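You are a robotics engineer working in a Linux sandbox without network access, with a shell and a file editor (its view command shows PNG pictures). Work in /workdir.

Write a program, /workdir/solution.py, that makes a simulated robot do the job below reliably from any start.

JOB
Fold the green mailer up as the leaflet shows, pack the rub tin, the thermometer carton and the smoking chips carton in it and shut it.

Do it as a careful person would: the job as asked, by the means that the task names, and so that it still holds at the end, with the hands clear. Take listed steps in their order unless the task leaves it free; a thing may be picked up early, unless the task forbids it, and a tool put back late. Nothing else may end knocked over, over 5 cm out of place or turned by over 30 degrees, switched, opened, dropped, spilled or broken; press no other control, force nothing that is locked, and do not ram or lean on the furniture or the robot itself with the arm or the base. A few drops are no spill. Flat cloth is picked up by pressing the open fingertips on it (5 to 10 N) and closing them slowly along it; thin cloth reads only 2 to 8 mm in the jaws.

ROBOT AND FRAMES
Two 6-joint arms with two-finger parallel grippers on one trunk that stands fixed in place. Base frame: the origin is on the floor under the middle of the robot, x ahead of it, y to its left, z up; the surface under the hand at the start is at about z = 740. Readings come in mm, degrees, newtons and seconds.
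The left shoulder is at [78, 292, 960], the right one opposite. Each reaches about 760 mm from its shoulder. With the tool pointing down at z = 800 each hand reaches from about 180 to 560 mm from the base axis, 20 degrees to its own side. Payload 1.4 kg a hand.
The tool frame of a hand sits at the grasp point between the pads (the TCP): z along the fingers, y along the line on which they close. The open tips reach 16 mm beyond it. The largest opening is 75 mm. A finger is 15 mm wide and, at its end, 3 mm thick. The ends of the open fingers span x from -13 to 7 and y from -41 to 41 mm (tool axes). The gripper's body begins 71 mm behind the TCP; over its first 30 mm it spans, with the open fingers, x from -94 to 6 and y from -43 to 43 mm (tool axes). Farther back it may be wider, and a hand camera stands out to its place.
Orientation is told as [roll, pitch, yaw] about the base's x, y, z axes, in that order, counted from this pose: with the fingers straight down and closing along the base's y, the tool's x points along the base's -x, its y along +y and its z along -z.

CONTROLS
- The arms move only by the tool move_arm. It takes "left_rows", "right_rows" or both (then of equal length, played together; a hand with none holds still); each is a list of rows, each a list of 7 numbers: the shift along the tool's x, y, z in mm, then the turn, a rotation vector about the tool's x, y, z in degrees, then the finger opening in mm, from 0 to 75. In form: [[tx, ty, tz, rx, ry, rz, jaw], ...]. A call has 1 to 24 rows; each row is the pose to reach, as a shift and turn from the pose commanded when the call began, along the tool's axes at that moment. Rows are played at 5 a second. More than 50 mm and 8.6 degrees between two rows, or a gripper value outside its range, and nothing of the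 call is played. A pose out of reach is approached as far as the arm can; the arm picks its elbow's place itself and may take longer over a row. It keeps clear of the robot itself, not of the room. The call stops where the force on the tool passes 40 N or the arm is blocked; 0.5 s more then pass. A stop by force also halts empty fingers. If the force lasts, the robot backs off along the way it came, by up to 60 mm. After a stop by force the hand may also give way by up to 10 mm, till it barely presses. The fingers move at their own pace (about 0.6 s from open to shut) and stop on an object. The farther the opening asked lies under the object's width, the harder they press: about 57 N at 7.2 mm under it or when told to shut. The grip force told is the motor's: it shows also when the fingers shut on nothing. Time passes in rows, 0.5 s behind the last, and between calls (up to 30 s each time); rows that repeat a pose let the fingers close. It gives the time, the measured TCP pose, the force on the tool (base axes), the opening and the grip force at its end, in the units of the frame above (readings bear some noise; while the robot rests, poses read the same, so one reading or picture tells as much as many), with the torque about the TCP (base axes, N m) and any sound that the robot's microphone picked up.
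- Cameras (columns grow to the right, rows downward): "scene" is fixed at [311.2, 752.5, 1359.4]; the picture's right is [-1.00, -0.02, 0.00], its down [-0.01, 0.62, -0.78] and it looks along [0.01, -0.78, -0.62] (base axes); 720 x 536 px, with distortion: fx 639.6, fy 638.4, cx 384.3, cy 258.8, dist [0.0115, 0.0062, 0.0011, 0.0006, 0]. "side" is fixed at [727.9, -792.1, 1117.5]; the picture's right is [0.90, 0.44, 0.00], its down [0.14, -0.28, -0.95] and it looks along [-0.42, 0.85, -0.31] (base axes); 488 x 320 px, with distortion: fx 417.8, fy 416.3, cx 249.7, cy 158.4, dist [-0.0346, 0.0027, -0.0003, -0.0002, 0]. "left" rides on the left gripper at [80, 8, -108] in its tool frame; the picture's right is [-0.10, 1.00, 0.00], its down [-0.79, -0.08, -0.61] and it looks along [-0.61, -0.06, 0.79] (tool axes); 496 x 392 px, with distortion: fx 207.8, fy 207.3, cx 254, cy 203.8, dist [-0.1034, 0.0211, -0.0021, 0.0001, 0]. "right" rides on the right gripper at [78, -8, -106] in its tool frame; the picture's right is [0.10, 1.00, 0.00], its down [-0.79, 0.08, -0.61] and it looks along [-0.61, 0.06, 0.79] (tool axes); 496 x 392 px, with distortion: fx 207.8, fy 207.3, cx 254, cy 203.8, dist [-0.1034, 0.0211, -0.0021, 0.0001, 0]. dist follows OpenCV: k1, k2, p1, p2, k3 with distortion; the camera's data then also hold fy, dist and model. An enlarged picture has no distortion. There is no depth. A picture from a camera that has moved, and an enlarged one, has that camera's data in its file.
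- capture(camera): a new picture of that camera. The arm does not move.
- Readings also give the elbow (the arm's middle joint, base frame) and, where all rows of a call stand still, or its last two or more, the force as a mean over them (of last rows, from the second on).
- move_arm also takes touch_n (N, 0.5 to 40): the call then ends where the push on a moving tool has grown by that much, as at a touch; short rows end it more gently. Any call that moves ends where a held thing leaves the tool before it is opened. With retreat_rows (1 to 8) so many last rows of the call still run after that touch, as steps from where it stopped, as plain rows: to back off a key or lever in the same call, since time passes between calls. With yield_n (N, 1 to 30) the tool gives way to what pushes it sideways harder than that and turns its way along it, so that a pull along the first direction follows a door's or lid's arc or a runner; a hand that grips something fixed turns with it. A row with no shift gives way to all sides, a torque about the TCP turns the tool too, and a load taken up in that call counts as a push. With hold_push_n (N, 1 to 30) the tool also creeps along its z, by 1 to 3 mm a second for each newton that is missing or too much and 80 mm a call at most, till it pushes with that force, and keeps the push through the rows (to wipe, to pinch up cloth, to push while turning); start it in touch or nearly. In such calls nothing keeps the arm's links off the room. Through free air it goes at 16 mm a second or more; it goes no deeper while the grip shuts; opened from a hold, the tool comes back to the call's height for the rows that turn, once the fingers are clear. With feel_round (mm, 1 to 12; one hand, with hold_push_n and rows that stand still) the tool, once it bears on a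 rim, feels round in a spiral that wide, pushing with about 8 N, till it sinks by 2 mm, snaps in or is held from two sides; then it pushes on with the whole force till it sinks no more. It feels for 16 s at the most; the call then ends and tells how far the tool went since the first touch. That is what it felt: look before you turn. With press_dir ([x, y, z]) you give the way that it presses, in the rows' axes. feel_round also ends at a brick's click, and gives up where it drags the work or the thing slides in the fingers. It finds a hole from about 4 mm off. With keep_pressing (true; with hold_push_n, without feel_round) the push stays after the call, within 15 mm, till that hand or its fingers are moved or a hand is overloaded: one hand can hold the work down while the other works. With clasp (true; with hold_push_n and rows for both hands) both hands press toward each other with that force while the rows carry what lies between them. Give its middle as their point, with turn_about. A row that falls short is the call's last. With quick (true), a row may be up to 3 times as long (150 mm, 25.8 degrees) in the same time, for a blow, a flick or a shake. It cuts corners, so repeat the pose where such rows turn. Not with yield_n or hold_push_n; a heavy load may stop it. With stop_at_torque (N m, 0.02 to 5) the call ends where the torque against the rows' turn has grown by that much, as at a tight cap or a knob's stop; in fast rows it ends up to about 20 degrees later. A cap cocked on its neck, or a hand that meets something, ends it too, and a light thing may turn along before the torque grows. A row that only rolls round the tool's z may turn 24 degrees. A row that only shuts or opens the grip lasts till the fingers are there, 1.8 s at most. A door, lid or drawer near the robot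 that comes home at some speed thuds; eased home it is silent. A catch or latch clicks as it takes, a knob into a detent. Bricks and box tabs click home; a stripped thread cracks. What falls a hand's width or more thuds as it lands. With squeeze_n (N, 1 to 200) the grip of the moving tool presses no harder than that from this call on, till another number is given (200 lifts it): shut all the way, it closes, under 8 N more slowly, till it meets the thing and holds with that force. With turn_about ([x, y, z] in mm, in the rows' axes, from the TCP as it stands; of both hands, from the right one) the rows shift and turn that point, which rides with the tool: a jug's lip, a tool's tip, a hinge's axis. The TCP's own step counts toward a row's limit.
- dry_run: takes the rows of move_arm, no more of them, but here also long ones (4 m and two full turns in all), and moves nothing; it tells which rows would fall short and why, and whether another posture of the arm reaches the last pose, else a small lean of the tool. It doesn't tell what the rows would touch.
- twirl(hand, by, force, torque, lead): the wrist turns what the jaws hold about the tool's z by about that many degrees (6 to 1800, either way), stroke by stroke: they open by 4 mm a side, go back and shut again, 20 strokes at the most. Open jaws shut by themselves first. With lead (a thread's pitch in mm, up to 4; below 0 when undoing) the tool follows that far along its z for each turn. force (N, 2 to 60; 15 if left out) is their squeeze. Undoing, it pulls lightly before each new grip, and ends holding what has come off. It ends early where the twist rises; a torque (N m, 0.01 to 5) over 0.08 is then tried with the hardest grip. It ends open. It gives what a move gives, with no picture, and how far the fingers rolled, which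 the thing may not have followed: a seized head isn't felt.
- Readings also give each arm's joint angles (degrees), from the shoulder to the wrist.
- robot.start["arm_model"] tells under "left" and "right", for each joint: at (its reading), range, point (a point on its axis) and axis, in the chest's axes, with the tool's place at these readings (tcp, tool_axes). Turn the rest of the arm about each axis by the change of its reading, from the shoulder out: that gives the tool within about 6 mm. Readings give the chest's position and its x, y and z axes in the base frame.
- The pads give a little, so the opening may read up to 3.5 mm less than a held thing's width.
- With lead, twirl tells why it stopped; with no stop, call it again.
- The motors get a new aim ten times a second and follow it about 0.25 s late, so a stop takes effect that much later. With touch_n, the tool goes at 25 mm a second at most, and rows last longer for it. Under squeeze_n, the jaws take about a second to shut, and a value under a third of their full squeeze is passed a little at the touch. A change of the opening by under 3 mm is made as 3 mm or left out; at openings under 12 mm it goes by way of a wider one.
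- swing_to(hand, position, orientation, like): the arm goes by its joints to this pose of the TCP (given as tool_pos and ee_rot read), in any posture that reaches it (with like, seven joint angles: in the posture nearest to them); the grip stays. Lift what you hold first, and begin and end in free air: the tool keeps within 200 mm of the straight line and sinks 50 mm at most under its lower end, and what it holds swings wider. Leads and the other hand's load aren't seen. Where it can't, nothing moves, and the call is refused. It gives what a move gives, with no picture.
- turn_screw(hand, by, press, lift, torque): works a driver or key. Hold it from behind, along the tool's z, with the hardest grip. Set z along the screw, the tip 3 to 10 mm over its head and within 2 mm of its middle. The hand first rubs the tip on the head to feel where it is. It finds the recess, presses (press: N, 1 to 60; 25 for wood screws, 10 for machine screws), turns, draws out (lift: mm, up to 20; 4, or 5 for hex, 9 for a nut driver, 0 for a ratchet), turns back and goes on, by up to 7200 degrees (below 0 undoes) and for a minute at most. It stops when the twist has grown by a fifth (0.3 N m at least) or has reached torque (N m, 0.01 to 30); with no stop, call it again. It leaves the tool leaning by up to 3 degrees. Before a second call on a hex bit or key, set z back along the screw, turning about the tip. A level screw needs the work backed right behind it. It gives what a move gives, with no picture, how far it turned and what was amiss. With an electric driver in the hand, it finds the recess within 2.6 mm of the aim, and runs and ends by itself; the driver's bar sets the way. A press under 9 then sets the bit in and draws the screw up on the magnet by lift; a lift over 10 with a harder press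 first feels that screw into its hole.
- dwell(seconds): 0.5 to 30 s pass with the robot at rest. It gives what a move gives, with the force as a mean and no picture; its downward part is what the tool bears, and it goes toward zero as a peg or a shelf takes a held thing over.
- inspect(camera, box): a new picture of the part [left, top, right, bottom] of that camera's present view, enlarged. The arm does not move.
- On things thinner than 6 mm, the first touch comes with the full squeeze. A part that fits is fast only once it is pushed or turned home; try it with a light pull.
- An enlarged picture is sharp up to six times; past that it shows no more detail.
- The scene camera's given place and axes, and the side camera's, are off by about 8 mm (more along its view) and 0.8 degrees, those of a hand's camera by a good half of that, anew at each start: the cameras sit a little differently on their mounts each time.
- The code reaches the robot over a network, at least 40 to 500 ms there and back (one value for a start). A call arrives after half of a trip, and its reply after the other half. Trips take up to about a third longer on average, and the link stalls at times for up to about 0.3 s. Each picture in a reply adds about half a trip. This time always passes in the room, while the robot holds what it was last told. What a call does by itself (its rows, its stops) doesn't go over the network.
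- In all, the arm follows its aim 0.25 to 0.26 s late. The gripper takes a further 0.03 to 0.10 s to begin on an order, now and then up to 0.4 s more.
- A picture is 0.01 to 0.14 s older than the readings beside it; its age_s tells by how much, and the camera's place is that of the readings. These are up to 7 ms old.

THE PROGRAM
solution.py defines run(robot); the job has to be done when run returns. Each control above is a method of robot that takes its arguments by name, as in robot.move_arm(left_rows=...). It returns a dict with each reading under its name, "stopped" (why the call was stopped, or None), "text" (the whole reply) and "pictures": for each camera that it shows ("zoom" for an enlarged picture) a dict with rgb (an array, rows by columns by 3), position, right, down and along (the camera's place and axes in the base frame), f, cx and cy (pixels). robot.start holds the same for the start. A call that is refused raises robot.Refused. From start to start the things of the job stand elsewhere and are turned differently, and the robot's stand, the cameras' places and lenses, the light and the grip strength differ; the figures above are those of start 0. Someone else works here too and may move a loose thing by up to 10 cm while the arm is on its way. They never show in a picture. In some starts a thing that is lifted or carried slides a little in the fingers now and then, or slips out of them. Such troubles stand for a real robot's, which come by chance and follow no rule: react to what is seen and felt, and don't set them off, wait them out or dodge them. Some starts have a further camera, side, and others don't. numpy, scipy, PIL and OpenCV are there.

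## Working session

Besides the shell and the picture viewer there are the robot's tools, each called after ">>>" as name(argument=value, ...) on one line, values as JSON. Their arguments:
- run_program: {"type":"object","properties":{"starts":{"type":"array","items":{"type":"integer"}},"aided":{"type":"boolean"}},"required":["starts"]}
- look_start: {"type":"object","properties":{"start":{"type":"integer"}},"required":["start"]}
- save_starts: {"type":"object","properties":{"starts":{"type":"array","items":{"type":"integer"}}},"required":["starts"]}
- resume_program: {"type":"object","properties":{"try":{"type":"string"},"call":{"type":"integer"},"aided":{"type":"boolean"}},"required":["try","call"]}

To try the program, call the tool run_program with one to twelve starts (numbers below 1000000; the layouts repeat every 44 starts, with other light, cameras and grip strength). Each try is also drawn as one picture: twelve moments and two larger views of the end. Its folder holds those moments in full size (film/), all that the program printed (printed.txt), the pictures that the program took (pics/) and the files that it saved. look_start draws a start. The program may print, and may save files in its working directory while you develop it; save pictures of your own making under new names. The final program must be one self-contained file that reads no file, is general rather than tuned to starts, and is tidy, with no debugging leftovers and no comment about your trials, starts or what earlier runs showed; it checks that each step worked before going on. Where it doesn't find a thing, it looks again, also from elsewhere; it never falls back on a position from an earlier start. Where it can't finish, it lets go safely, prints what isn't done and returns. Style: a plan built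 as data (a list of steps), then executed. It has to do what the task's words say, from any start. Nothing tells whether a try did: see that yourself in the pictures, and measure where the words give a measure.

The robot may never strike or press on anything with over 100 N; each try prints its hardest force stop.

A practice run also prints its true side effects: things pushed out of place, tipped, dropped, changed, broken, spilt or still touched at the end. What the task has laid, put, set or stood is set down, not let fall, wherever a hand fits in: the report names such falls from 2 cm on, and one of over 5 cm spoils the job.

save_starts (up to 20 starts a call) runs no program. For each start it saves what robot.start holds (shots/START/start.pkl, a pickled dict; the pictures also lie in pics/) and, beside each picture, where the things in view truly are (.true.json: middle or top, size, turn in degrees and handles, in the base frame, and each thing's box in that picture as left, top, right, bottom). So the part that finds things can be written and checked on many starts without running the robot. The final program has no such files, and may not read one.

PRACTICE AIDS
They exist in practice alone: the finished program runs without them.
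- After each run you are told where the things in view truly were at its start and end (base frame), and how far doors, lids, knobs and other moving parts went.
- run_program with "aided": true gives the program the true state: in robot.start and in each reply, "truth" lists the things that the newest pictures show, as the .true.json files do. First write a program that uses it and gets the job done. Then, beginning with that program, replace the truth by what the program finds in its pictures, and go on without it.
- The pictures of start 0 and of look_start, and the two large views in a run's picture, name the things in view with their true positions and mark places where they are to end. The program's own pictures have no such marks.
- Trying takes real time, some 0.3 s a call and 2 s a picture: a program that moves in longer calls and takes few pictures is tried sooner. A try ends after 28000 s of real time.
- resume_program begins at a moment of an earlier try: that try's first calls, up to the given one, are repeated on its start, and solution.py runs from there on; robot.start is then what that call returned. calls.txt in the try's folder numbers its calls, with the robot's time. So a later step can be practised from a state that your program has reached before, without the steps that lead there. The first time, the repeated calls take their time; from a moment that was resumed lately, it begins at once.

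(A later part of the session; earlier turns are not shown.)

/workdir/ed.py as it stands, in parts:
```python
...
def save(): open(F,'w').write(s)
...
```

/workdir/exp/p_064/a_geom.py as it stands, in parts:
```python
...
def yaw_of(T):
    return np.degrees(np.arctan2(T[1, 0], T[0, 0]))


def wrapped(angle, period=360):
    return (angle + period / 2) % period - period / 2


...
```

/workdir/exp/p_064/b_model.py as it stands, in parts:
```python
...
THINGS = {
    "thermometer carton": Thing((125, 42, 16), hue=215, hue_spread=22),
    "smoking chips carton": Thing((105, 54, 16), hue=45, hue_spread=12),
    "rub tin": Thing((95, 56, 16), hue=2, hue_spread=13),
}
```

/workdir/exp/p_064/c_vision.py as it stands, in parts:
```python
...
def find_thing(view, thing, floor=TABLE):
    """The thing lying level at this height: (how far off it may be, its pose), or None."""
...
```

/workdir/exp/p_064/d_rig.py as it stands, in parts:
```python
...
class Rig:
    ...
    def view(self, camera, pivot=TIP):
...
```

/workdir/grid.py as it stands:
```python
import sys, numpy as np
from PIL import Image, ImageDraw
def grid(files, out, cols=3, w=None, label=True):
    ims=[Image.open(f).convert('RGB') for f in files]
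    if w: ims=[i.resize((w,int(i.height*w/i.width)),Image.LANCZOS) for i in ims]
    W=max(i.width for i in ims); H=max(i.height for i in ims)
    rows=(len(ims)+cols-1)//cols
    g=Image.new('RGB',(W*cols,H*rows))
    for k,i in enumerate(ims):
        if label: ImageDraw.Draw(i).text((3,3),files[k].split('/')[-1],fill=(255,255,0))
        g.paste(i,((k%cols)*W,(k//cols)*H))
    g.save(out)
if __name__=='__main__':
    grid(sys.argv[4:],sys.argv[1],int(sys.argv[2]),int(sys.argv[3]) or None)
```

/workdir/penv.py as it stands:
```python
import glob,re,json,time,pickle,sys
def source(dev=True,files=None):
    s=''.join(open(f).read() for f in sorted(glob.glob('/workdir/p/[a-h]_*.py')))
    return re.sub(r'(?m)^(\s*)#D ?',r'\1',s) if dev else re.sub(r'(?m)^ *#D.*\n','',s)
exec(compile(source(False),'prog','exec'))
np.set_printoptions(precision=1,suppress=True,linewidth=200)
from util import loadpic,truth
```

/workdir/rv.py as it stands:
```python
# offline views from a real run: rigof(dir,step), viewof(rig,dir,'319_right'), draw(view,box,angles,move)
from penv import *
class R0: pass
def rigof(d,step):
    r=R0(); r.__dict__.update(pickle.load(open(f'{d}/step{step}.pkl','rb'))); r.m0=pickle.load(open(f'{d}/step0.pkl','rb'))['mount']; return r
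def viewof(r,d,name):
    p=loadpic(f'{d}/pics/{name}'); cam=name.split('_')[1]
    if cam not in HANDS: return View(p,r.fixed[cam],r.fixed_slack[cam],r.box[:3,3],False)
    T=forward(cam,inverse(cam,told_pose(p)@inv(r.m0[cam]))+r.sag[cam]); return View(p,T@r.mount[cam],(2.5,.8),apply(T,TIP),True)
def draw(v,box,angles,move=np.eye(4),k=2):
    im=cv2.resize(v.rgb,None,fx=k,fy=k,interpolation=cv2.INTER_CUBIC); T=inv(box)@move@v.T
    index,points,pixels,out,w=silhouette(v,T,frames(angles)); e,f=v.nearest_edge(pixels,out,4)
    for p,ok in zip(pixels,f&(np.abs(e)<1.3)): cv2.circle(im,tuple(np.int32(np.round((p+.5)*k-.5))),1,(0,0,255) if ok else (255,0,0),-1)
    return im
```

View /workdir/g.png

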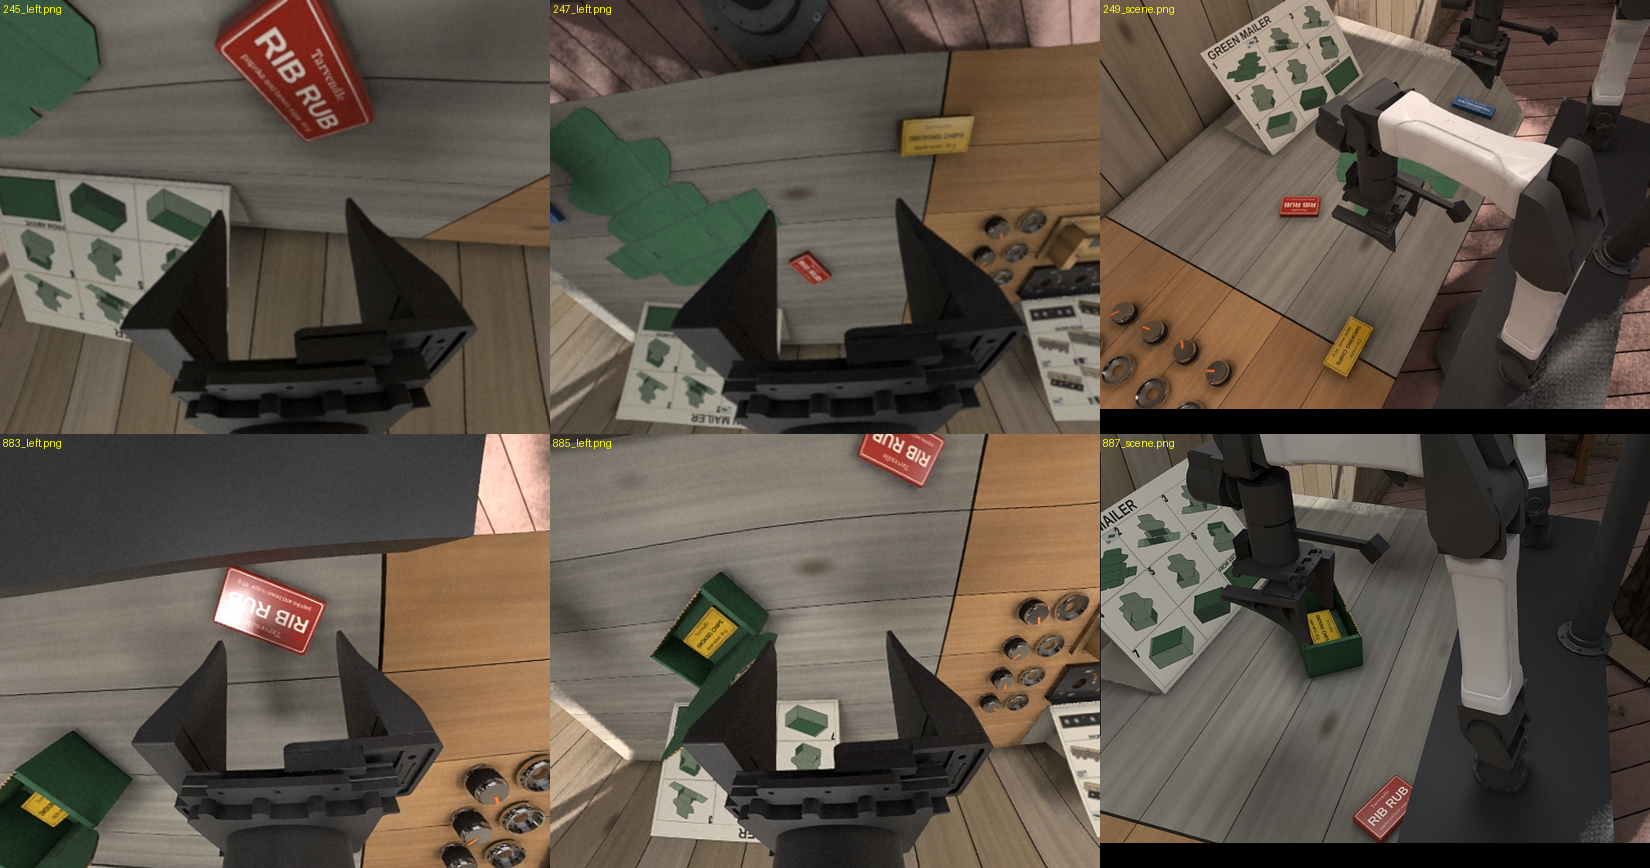

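```bash
cd /workdir && ls runs/064_start39/pics | grep -c true; ls runs/064_start39 | head -50 | tr '\n' ' '; cat > tmp30.py <<'E'
from rv import *
ims=[]
for d,step,n in (('runs/064_start39',20,'883_left'),('runs/064_start35',3,'245_left')):
    r=rigof(d,step); view=viewof(r,d,n); thing=THINGS['rub tin']
    brightness = view.smooth.mean(2)
    grey = (np.ptp(view.smooth, axis=2) < 0.3 * brightness) & (brightness > np.median(brightness))
    cast = np.median(view.smooth[grey], 0) if grey.sum() > 500 else np.ones(3)
    balanced = view.smooth * np.float32(cast.mean() / cast)
    hue, _, value = cv2.split(cv2.cvtColor(balanced, cv2.COLOR_RGB2HSV))
    colour = np.ptp(balanced, axis=2) / (value + 10) * (np.abs(wrapped(hue - thing.hue)) < thing.hue_spread)
    ims.append(np.hstack([view.rgb, np.dstack([np.uint8(np.digitize(colour,[.07,.14,.24,.38,.55])*50)]*3)]))
    if n[0]=='8': print(view.rgb[150,188:225:3], cast)
from PIL import Image
Image.fromarray(np.vstack(ims)).resize((1488,1176)).save('g.png')
for d,step,names in (('runs/064_start35',3,('247_left','248_right','249_scene','250_side')),):
    r=rigof(d,step)
    for n in names:
        f=find_thing(viewof(r,d,n),THINGS['rub tin']); print(n,f and (f[0],f[1][:2,3],yaw_of(f[1])))
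E
python3 tmp30.py; head -12 runs/064_start35/log.txt | cut -c1-200
```

```text
0
calls.txt film film.png log.txt pics printed.txt solution.py step0.pkl step1.pkl step10.pkl step11.pkl step12.pkl step13.pkl step13r.pkl step14.pkl step15.pkl step16.pkl step17.pkl step18.pkl step19.pkl step2.pkl step20.pkl step20r.pkl step20rr.pkl step20rrr.pkl step3.pkl step4.pkl step5.pkl step6.pkl step7.pkl step8.pkl step9.pkl [[127 119 111]
 [111 106  97]
 [101  94  87]
 [118  67  58]
 [255 242 239]
 [255 247 244]
 [255 255 255]
 [252 252 252]
 [255 255 255]
 [255 254 255]
 [245 240 238]
 [255 255 254]
 [243 228 223]] [128.1 120.9 110.9]
247_left (np.float64(4.434401545371571), array([633.1, 147.1]), np.float64(26.729285534880162))
248_right (np.float64(4.675314364530977), array([639.8, 142.5]), np.float64(27.109074389478312))
249_scene (np.float64(2.644438003577312), array([667.3, 135.9]), np.float64(27.01116824855958))
250_side (np.float64(4.079406754593768), array([646. , 153.8]), np.float64(31.075112403495392))
## 0 find the mailer t=0.0 {x=547 y=-136 yaw=109 the=445,-385,748,-22,0 smo=404,158,748,112,0 rub=639,146,748,28,0}
  look all 983/54 e 6,-3,0 d 4,-5,-1 6,2,4 -19,6,2 {}
## 1 calibrate the arms t=2.4 {}
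  cal 8 [3.9 3.8 -0.5 -0.3 0.9 0.6 0.7 -0. 0.7 -2.3 -3.5 3.8 0.3 -0. 0.3 -1.1 1.1 -0.2 2. -1.7 3.3 -0.5 1.8 0.6 0.1 0.5 0.2] rms 0.56 1.6
  look scene 96/0 e 1,-1,-1 d -23,8,-1 {}
  look side 546/0 e 1,-1,-1 d 4,-7,-4 {}
## 2 find the things t=23.7 {}
  things the -2,2,-1 smo -1,6,-2 rub 28,-10,-1 {}
  leaflet 756,770,789,766,756,780 767.7540244564261
## 3 clear the blank's way t=30.7 {}
  things the -2,2,-1 smo -4,4,-2 rub 28,-10,-1 {}
  near the 1.4 -2,-1,-1 {}
```

View /workdir/g.png

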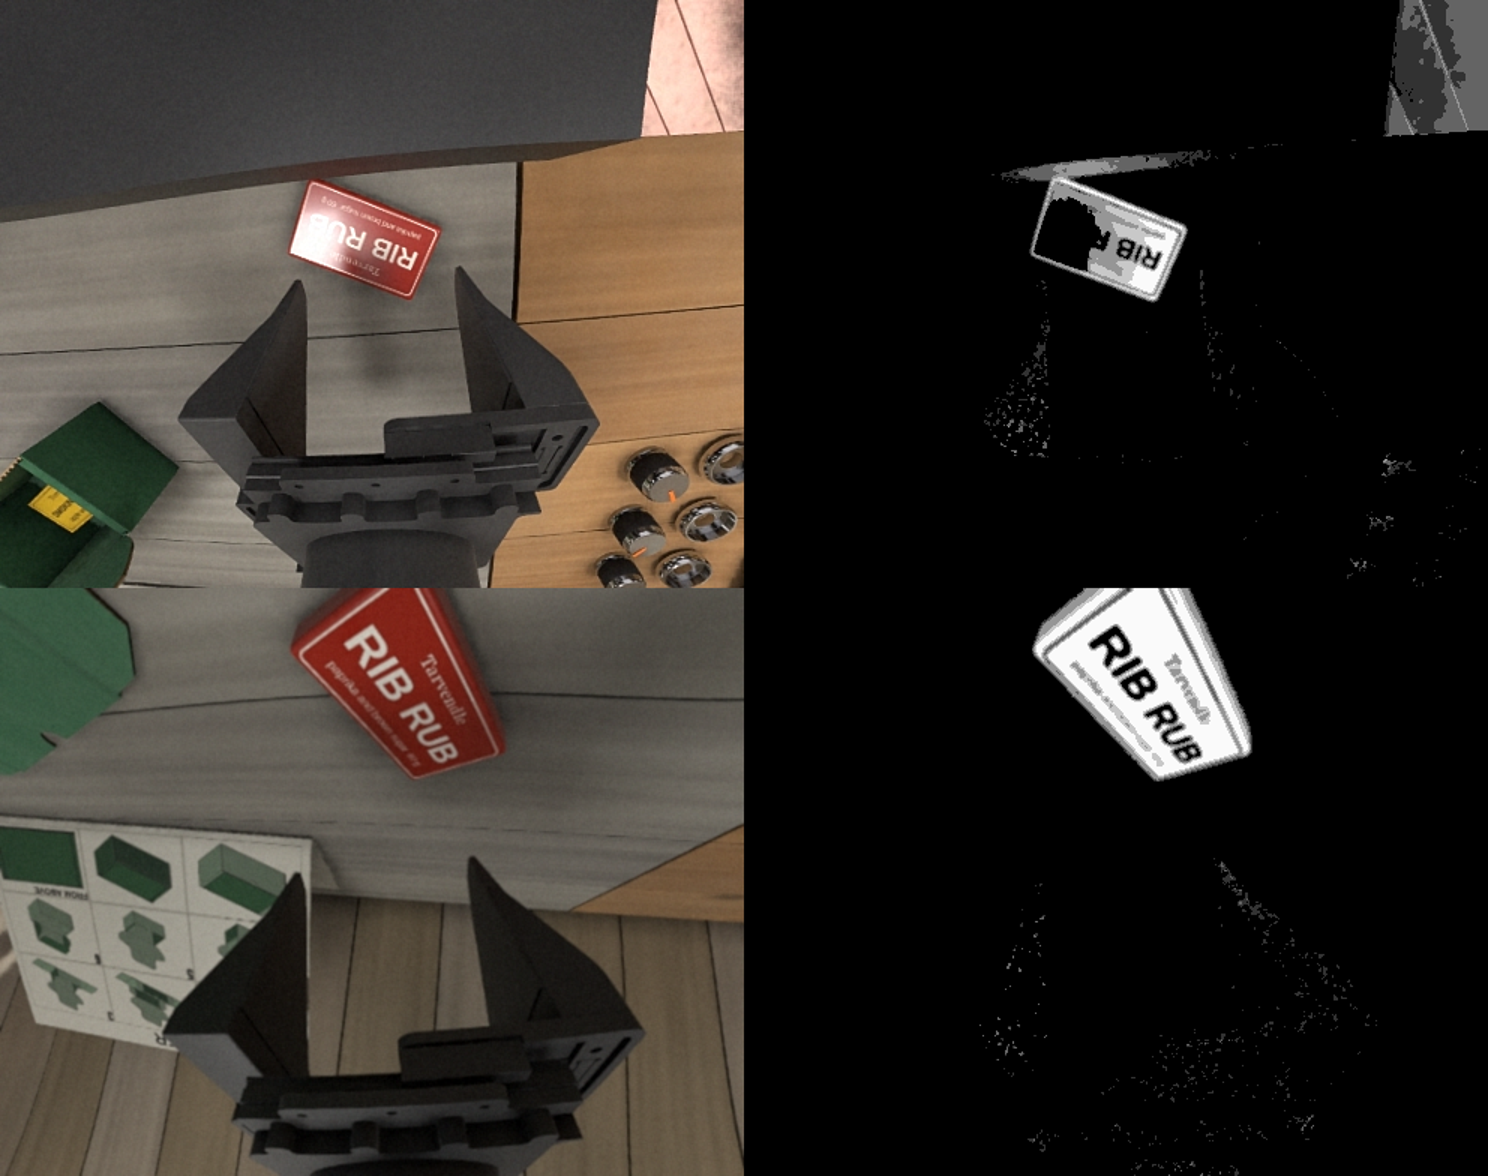

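```bash
cd /workdir && grep -n -B8 -A6 "STOP" runs/064_start39/log.txt | cut -c1-200 | head -60; grep -n -i "block" runs/064_start39/calls.txt | head; tail -25 runs/064_start24/log.txt | cut -c1-200
```

```text
76-  look rs 562/32 e -6,0,0 d 0,0,0 1,-1,-1 l=10!1 bw=92!97 fw=21 rfe=15 {rfe=14 fw=21}
77-## 12 stand the front wall up t=577.3 {}
78-  look lrs 1076/60 e -8,0,0 d 1,1,1 0,0,0 -1,-2,-2 fw=22 bw=91!97 l=4 {}
79-  look r 228/61 e -6,4,0 d 0,0,-3 fw=22 bw=91 {bw=93}
80-  bear 155 a=154 f=22.0 r -7,-4,22 e 2,-1,-7 F -1,-6,17 w0 {x=450 rfe=-51 fw=155 lfe=-51}
81-  look rs 533/9 e -5,0,0 d -1,1,0 0,0,0 l=4 fw=93 bw=92 lfe=-25 rfe=-28 {rfe=-28 fw=92 lfe=-28}
82-## 13 fold the right ears in t=644.3 {}
83-  look lr 531/113 e -7,-1,0 d 1,0,1 -1,0,0 fw=92 bw=91 l=4 {}
84:  STOP stopped in row 7 (left hand): the arm was blocked (forearm on something outside); the commanded pose is now the measured one
85-  TROUBLE stopped in row 7 (left hand): the arm was blocked (forearm on something outside); the commanded pose is now the measured one {}
86-## 13r fold the right ears in t=660.6 {}
87-  look lr 562/92 e -7,1,0 d 1,0,0 -1,0,0 fw=92 bw=91 l=4 {}
88-  look r 318/9 e -7,0,1 d 0,0,0 bw=90 l=3 rbe=-35 rfe=-28 {x=442 y=-1 bw=91 fw=89}
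89-  ear r 57,51,27 e 4,2,-2 F 0,-1,1 w0 {rbe=172 bw=79}
90-  ear r 56,-45,22 e 3,-3,2 F 3,1,1 w0 {rbe=95 rfe=167}
   >> heard: click
  seat 20 l -86,-10,18 e -8,-5,-12 F -2,2,16 w10 {liw=100}
## 17 straighten the back wall t=906.0 {}
  look lrs 773/8 e 0,-1,-1 d 2,0,2 -1,0,1 -3,0,0 fw=89 bw=88 l=4 {}
## 18 pack the thermometer carton t=907.6 {}
  look lrss 1294/10 e 1,-1,-1 d 2,0,2 0,0,0 -2,0,0 -3,1,0 bw=88 l=5!1 tf=-4 {}
  look lrss 1760/44 e 3,-4,-1 d 0,0,3 1,0,2 0,-2,0 -1,2,2 bw=89 l=3 tf=-3 fw=90 {x=433 y=-2 yaw=-127}
  near the 1.4 -2,-4,-1 {}
  gripped r 342,206,7 e 0,0,2 F 0,0,1 w41 {}
  held 1,0,0 10 {the=394,-399,783,-179,1}
CRASH ~~~~~~~~~~^^^^^^^^^^^^^^^^^^
  File "solution.py", line 2139, in lay_in_box
    come_over(rig, hand, [over(195, -35, 115), over(130, -25, 95)], step=25, turn=6, hold=3, carrying=True)
    ~~~~~~~~~^^^^^^^^^^^^^^^^^^^^^^^^^^^^^^^^^^^^^^^^^^^^^^^^^^^^^^^^^^^^^^^^^^^^^^^^^^^^^^^^^^^^^^^^^^^^^^
  File "solution.py", line 1946, in come_over
    there, on = [cost(start, T) for T in vias], [cost(T, end) for T in vias]
                 ~~~~^^^^^^^^^^
  File "solution.py", line 1938, in cost
    misfits = sum(not fits(rig, hand, rig.from_base(Way(T)), 2) for T in poses_between(hand, A, B, 25, 10))
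                                                                         ~~~~~~~~~~~~~^^^^^^^^^^^^^^^^^^^^
  File "solution.py", line 656, in poses_between
    change = q - inverse(hand, start)
             ~~^~~~~~~~~~~~~~~~~~~~~~
TypeError: unsupported operand type(s) for -: 'NoneType' and 'float'
```

```bash
cd /workdir && awk '$0 ~ /64[4-9]\.|65[0-9]\.|66[0-9]\./' runs/064_start39/calls.txt | cut -c1-200 | head -30; sed -n '/^def clamp/,/^def roll_side/p' p/f_fold.py | head -150
```

```text
350 644.3 s move_arm
351 646.2 s move_arm
352 646.6 s capture
353 647.2 s capture
354 650.3 s move_arm
355 651.9 s move_arm
356 653.6 s move_arm
357 655.5 s move_arm
358 657.1 s move_arm
359 658.7 s move_arm
360 660.6 s move_arm
361 663.1 s move_arm
362 663.5 s capture
363 664.1 s capture
364 667.5 s move_arm
def clamp_front(rig, hand, newtons, turn=0):
    """Grips the front wall upright, brings the box to the working place by it, and holds it down."""
    way, upright = on_front_wall(rig, rig.angles["front"]), on_front_wall(rig, 90)
    rig.as_right(hand, [way.moved(0, 0, 60), way], jaw=28 if rig.packed else 40, hold=1)
    rig.as_right(hand, way, jaw=0, squeeze_n=25, hold=3)
    rig.as_right(hand, upright, step=6)
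    rig.angles["front"] = 90
    if not is_at(rig, place_for(rig, WORK_PLACE, turn), 8, 2.5):
        start, rig.box = rig.box, place_for(rig, WORK_PLACE, turn)
        way = for_hand(hand, upright)
        rig.go(hand, [replace(way, T=inv(rig.box) @ between(start, rig.box, t) @ way.T) for t in (0.25, 0.5, 0.75, 1)],
               step=10, turn=3, hold=2)
    rig.as_right(hand, upright.pressing(newtons), step=6, hold=1)


def unclamp(rig, hand):
    here = rig.now(hand)
    rig.go(hand, [rig.goal[hand].pressing(0)], step=8)
    rig.go(hand, rig.goal[hand], jaw=24 if rig.packed else 30, hold=2)
    rig.go(hand, rig.goal[hand].moved(*(-45 * here.T[:3, 2] + 35 * UP)))
    park(rig, hand)


def centre_box(rig, turn=0):
    """Brings the box to the working place, turned to the left by this angle, unless it is there."""
    for _ in range(5):
        if is_at(rig, place_for(rig, WORK_PLACE, turn), 20, 6):
            return
        now = turn_of(rig.box)
        goal = 0 if now * turn < 0 and abs(now) > 15 else turn
        hand = "left" if now + goal > 15 else "right"
        park(rig, *HANDS)
        clamp_front(rig, hand, 0, goal)
        unclamp(rig, hand)
        look_at_lid(rig, front=3)
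    raise Trouble("the box does not slide to its place")


def against_ear(wall, wall_angle, angle, push=0.0, gap=0.0, radius=38):
    """The shut fingers low on the outer face of a right ear."""
    if wall == "back":
        y, downward = 78, push * np.interp(angle, [30, 90], [0, 0.3])
        R = aimed(*keyed(angle, [(0, 178, 58, 100), (70, 165, 57, 80), (170, 130, 56, 48)]))
    else:
        y, downward = -69.5, 0
        R = aimed(*keyed(angle, [(0, 120, 32, 18), (70, 150, 26, 18), (170, 200, 20, 18)]))
    ear = f"right_{wall}_ear"
    point, normal = on_panel({wall: wall_angle, ear: angle}, ear, 90 + radius, y)
    facing = np.tanh(3 * normal @ R)
    way = placed(point - gap * normal, R, np.array([0.5 + 6 * facing[0], 3.3 * facing[1], 17.5]))
    return replace(way, force=push * normal - downward * UP)


def push_ear(rig, hand, wall):
    """Pushes an ear round nearly flat onto its wall; it springs back to a right angle."""
    ear, wall_angle = f"{hand}_{wall}_ear", rig.angles[wall]
    start = rig.angles[ear] - (0 if rig.angles[ear] < 10 else 10)

    def at(angle, **options):
        pushed_back = np.interp(angle, [60, 120, 170], [0, 9, 13]) * (wall == "back")
        return against_ear(wall, np.interp(angle, [0, 60], [wall_angle, 88]) - pushed_back, angle, **options)

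    if wall == "back":
        before = [placed([200, 20, 90], aimed(165, 45, 85)), at(min(start, 0), gap=18, radius=80).moved(0, 0, 10)]
        after = placed([160, 5, 40], aimed(165, 55, 80))
    else:
        before = [placed([170, -50, 100], aimed(150, 25, 30)), at(min(start, 0), gap=18).moved(0, 0, 55)]
        after = at(62, gap=3).moved(0, 0, 70)
    rig.as_right(hand, before + [at(min(start, 0), gap=18)], jaw=0, squeeze_n=20, hold=1)
    rig.as_right(hand, [at(a, push=np.interp(a, [100, 150], [2.3, 3]) * (a >= start))
                        for a in np.arange(168, min(start, 0) - 5, -10)[::-1]], step=10, hold=2)
    #D trace(rig, "ear", hand)
    rig.as_right(hand, [at(a) for a in np.linspace(168, 70, 7)], step=15)
    rig.as_right(hand, after)
    rig.angles[ear] = 86


def fold_ears(rig, hand):
    """Folds in both ears of one side while the other hand holds the front wall."""
    holder = OTHER[hand]
    park(rig, *HANDS)
    rig.look(*HANDS, front=4, back=4, lid=3)
    clamp_front(rig, holder, 18)
    ears = {wall: f"{hand}_{wall}_ear" for wall in ("back", "front")}
    guesses = [{ear: angle for ear in ears.values()} for angle in (-10, -35)] + [{}]
    for _ in range(4):
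        rig.look(hand, guesses=guesses, back=5, lid=3, **{ear: 10 for ear in ears.values()})
        open_ears = [wall for wall, ear in ears.items() if rig.angles[ear] < 68]
        if not open_ears:
            unclamp(rig, holder)
            return
        guesses = [{}] + [{ears[wall]: rig.angles[ears[wall]]} for wall in open_ears]
        for wall in open_ears:
            push_ear(rig, hand, wall)
        park(rig, hand)
    raise Trouble(f"the {hand} ears do not stay in")


def straighten_back(rig):
    """Where work on its ears has left the back wall leaning out, a finger behind the lid brings it upright."""
    park(rig, *HANDS)
    for top in (106, 112, 118, None):
        rig.look(*HANDS, "scene", guesses=({}, {"back": 80}, {"back": 68}), front=3, back=6, lid=3)
        if rig.angles["back"] > (86 if top else 82):
            return
        if top is None:
            raise Trouble("the back wall does not stay upright")
        clamp_front(rig, "left", 16)
        start = lid_elevation(rig) - 10
        rig.go("right", [behind_lid(start, x=170), behind_lid(start, x=55)], jaw=0, squeeze_n=20)
        rig.go("right", [behind_lid(angle) for angle in np.linspace(start, top, 7)], step=20, hold=5)
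        #D trace(rig, "nudged", "right")
        rig.go("right", [behind_lid(95), behind_lid(80), behind_lid(80, x=175)], step=25)
        park(rig, "right")
        unclamp(rig, "left")
        rig.angles["back"] = 90


# stage: outer wall's angle, inner wall's bend, place of the finger on it, the hand's two leans, opening
ROLL = [(0, 5, 4, 49, 60, 0, 0), (1, 16, 12, 49, 58, 0, 0), (2, 35, 15, 49, 52, 6, 0),
        (3, 60, 15, 48, 42, 15, 0), (4, 86, 17, 48, 32, 25, 40), (5, 90, 52, 48, 24, 32, 72),
        (6, 90, 92, 49, 16, 32, 0), (7, 90, 120, 51, 7, 32, 0), (8, 90, 145, 53, 0, 32, 0),
        (9, 90, 165, 55, -5, 32, 0), (10, 90, 180, 57, -7, 32, 0)]


def rolling(stage):
    """The leading finger carries the inner wall up and over; the trailing one then backs the outer wall."""
    outer, bend, radius, tilt, lean, jaw = keyed(stage, ROLL)

    def direction(angle):
        return np.array([cs(angle)[0], 0, cs(angle)[1]])

    along, normal = direction(outer + bend), direction(outer + bend + 90)
    point = np.array([93.2, -5, 1.5]) + 71.1 * direction(outer) + 7 * direction(outer + bend / 3) + radius * along
    point -= normal * (1.5 + (69.3 - radius) * np.tan(np.radians(max(0, 90 - tilt - outer - bend))))
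    if stage > 5:
        span = 94.7 + np.interp(stage, [5, 6, 7], [30, 4, -2]) - point[0]
        c, s = cs(tilt)
        jaw = min(72, span / c if tilt > 0 else span * c - (72 - point[2]) * s)
    R = rot("y", tilt) @ leaning(0, lean, 90)
    at = np.array([np.interp(stage, [1, 4], [0.5, 5]), jaw / 2 + 1.7 + 1.7 * np.tanh(3 * normal @ R[:, 1]), 17.5])
    if stage <= 6:
        force = np.interp(stage, [3, 5], [1.6, 2.5]) * normal + np.interp(stage, [2, 3, 5, 6], [-1.5, 0, 0, 1]) * along
    else:
        force = np.array([np.interp(stage, [6, 8], [-1, 0]), 0, -3.5])
    return replace(placed(point, R, at), force=force, jaw=jaw)


def get_under_side(rig, hand):
    """The holding hand tips the box, so that this hand's fingers can slide under the flat side."""
```

```bash
cd /workdir && grep -h "TROUBLE\|STOP" runs/0[56]*/log.txt | sed 's/{.*//; s/row [0-9]*/row N/; s/[0-9.]* mm/N mm/g; s/[0-9.]* N/x N/g' | cut -c1-130 | sort | uniq -c | sort -rn | head -30; grep -l "was blocked" runs/*/log.txt | tr '\n' ' '; grep -n "def on_front_wall" -A14 p/f_fold.py; cat p/a_geom.py | sed -n '/^def inverse/,$p'
```

```text
     18   TROUBLE the right side did not lock 
     14   STOP stopped in rowx N (right hand): the held thing left the tool; the commanded pose is now the measured one
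      7   TROUBLE the rub tin does not keep its place 
      5   STOP stopped in rowx N (left hand): the held thing left the tool; the commanded pose is now the measured one
      3   TROUBLE stopped in rowx N (left hand): the arm was blocked (forearm on something outside); the commanded pose is now the measure
      3   TROUBLE not found: thermometer carton 
      3   TROUBLE no hand gets at the smoking chips carton 
      3   STOP stopped in rowx N (left hand): the arm was blocked (forearm on something outside); the commanded pose is now the measured o
      3   STOP right hand out of reach, approached as far as the arm can: rowx N (row 1: the arm would meet the other arm; short byx N mm 
      3   STOP left hand out of reach, approached as far as the arm can: rowx N (row 1: the arm would meet the other arm; short byx N mm a
      2   TROUBLE stopped in rowx N (right hand): the arm was blocked; the commanded pose is now the measured one 
      2   STOP stopped in rowx N (right hand): the arm was blocked; the commanded pose is now the measured one
      2   STOP right hand out of reach, approached as far as the arm can: rowx N (row 7: the arm would meet the robot's body; short byx N 
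      2   STOP right hand out of reach, approached as far as the arm can: rowx N (row 1: the arm can't take that pose from this posture; s
      2   STOP left hand out of reach, approached as far as the arm can: rowx N (row 4: the arm would meet the other arm; short byx N mm a
      2   STOP left hand out of reach, approached as far as the arm can: rowx N (row 3: joint 4 at its end (1 is at the shoulder); short b
      1   TROUBLE the thermometer carton does not lie in the box 
      1   TROUBLE the smoking chips carton is not in the fingers 
      1   TROUBLE the smoking chips carton does not lie in the box 
      1   TROUBLE the right arm does not reach [573. -155. 787.] 
      1   TROUBLE the right arm does not reach [562. -163. 786.] 
      1   TROUBLE the right arm does not reach [532. -267. 838.] 
      1   TROUBLE the right arm does not reach [490. -280. 838.] 
      1   TROUBLE the right arm does not reach [472. -278. 838.] 
      1   TROUBLE the right arm does not reach [467. -283. 838.] 
      1   TROUBLE the right arm does not reach [462. -281. 838.] 
      1   TROUBLE the right arm does not reach [457. -285. 838.] 
      1   TROUBLE the right arm does not reach [451. -290. 838.] 
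      1   TROUBLE the right arm does not reach [450. -290. 838.] 
      1   TROUBLE the right arm does not reach [449. -290. 838.] 
runs/030_start16/log.txt runs/033_start16/log.txt runs/047_start23/log.txt runs/053_start23/log.txt runs/061_start0/log.txt runs/061_start16/log.txt runs/061_start23/log.txt runs/062_start20/log.txt runs/062_start39/log.txt runs/064_start39/log.txt 351:def on_front_wall(rig, angle):
352-    """The fingers stay above the things in the box, and the wrist beside the lid's flap once that is bent."""
353-    x, tilt = (40, 52) if rig.angles.get("tuck", 0) > 20 else (50, 30)
354-    point = on_panel({"front": angle}, "front", x, -105 if rig.packed else -98, 1.5)[0]
355-    return placed(point, leaning(-tilt, max(0, 90 - angle), 180))
356-
357-
358-def clamp_front(rig, hand, newtons, turn=0):
359-    """Grips the front wall upright, brings the box to the working place by it, and holds it down."""
360-    way, upright = on_front_wall(rig, rig.angles["front"]), on_front_wall(rig, 90)
361-    rig.as_right(hand, [way.moved(0, 0, 60), way], jaw=28 if rig.packed else 40, hold=1)
362-    rig.as_right(hand, way, jaw=0, squeeze_n=25, hold=3)
363-    rig.as_right(hand, upright, step=6)
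364-    rig.angles["front"] = 90
365-    if not is_at(rig, place_for(rig, WORK_PLACE, turn), 8, 2.5):
def inverse(hand, T):
    """The joint angles for a pose of the tool, or None if it is too far away."""
    s = HANDS[hand]
    wrist = apply(T, [-44, 0, -166.3]) - [60, 300 * s, 960]
    heading = np.degrees(np.arctan2(wrist[1], wrist[0]))
    out, across, up = T[:3, 2] @ rot("z", heading)
    pitch = np.degrees(np.arctan2(up, out))
    target = np.array([np.hypot(*wrist[:2]) - 20, wrist[2]]) - 74 * np.array(cs(pitch))
    upper, lower, span = 264, np.hypot(245, 60), np.linalg.norm(target)
    cosine = (upper ** 2 + span ** 2 - lower ** 2) / (2 * upper * span)
    if abs(cosine) > 1:
        return None
    first = np.degrees(np.arctan2(target[1], target[0]) + np.arccos(cosine))
    rest = target - upper * np.array(cs(first))
    second = np.degrees(np.arctan2(rest[1], rest[0]) - np.arctan2(60, 245))
    q = np.array([-s * heading, 90 - first, first - second, wrapped(second - pitch),
                  90 + s * np.degrees(np.arcsin(across)), 0.0])
    q[5] = -s * yaw_of(inv(forward(hand, q)) @ T)
    return q


def joint_room(q):
    """How far the joint nearest to its limit is from it."""
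    return -99.0 if q is None else min((q - LIMITS[:, 0]).min(), (LIMITS[:, 1] - q).min())


def read_pose(reply, hand):
    roll, pitch, yaw = reply[hand + "_ee_rot"]
    return pose(reply[hand + "_tool_pos"], rot("z", yaw) @ rot("y", pitch) @ rot("x", roll) @ DOWN)


def read_joints(reply, hand):
    return np.array(reply[hand + "_joint angles"], float)[[0, 1, 3, 4, 5, 6]]
```

```bash
cd /workdir && for f in runs/061_start0 runs/061_start16 runs/061_start23 runs/062_start20 runs/062_start39; do echo == $f; grep -B3 "STOP.*was blocked" $f/log.txt | cut -c1-150 | head -9; done; python3 grid.py g.png 3 550 runs/064_start39/pics/{352_left,353_right,362_left}.png; ls runs/064_start39/film | tr '\n' ' '
```

```text
== runs/061_start0
  look rs 454/13 e 3,-5,-2 d 0,0,0 -2,0,1 l=2 fw=95 bw=92 lfe=-33 rfe=-33 {lfe=-31 rfe=-31 fw=93}
## 12 fold the right ears in t=565.4 {}
  look lr 563/113 e 3,-5,-1 d 1,-1,1 -1,1,0 fw=95 bw=92 l=2 {}
  STOP stopped in row 7 (left hand): the arm was blocked (forearm on something outside); the commanded pose is now the measured one
== runs/061_start16
  look rs 578/10 e 8,-2,0 d 0,1,2 0,-2,0 l=-1 fw=95 bw=91 lfe=-30!-34 rfe=-36 {lfe=-34 rfe=-34 fw=93}
## 12 fold the right ears in t=458.1 {}
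  look lr 513/68 e 8,-2,0 d 0,-1,2 0,1,2 fw=95 bw=91 l=-2 {}
  STOP stopped in row 7 (left hand): the arm was blocked (forearm on something outside); the commanded pose is now the measured one
== runs/061_start23
  roll 10 r 84,-7,16 e -1,-2,-4 F 0,0,1 w14 {x=431 y=-8 riw=106 rwt=74}
  seat 12 r 84,-8,14 e 0,-1,-1 F 2,0,11 w13 {}
  seat 20 r 85,-11,12 e 1,-4,-4 F 3,3,19 w12 {}
  STOP stopped in row 4 (right hand): the arm was blocked; the commanded pose is now the measured one
== runs/062_start20
  held 1,2,0 10 {the=338,-393,784,-120,0}
  held 1,2,0 10 {the=408,-128,840,-89,3}
  look lr 435/83 e 4,-2,-1 d 1,1,0 -1,-1,1 bw=87 l=6!1 {}
  STOP stopped in row 5 (right hand): the arm was blocked; the commanded pose is now the measured one
== runs/062_start39
  held 1,1,0 10 {the=396,-398,783,180,1}
  held 1,1,0 10 {the=410,-131,843,-90,3}
  look lr 473/22 e -8,1,0 d 2,1,1 -2,-1,0 bw=88 l=8!3 {}
  STOP stopped in row 7 (right hand): the arm was blocked (forearm on something outside); the commanded pose is now the measured one
00_0s.png 01_190s.png 02_465s.png 03_954s.png 04_1176s.png 05_1243s.png 06_1314s.png 07_1356s.png 08_1393s.png 09_1444s.png 10_1481s.png 11_1510s.png Traceback (most recent call last):
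  File "/workdir/grid.py", line 14, in <module>
    grid(sys.argv[4:],sys.argv[1],int(sys.argv[2]),int(sys.argv[3]) or None)
    ~~~~^^^^^^^^^^^^^^^^^^^^^^^^^^^^^^^^^^^^^^^^^^^^^^^^^^^^^^^^^^^^^^^^^^^^
  File "/workdir/grid.py", line 4, in grid
    ims=[Image.open(f).convert('RGB') for f in files]
         ~~~~~~~~~~^^^
    fp = builtins.open(filename, "rb")
FileNotFoundError: [Errno 2] No such file or directory: 'runs/064_start39/pics/352_left.png'
```

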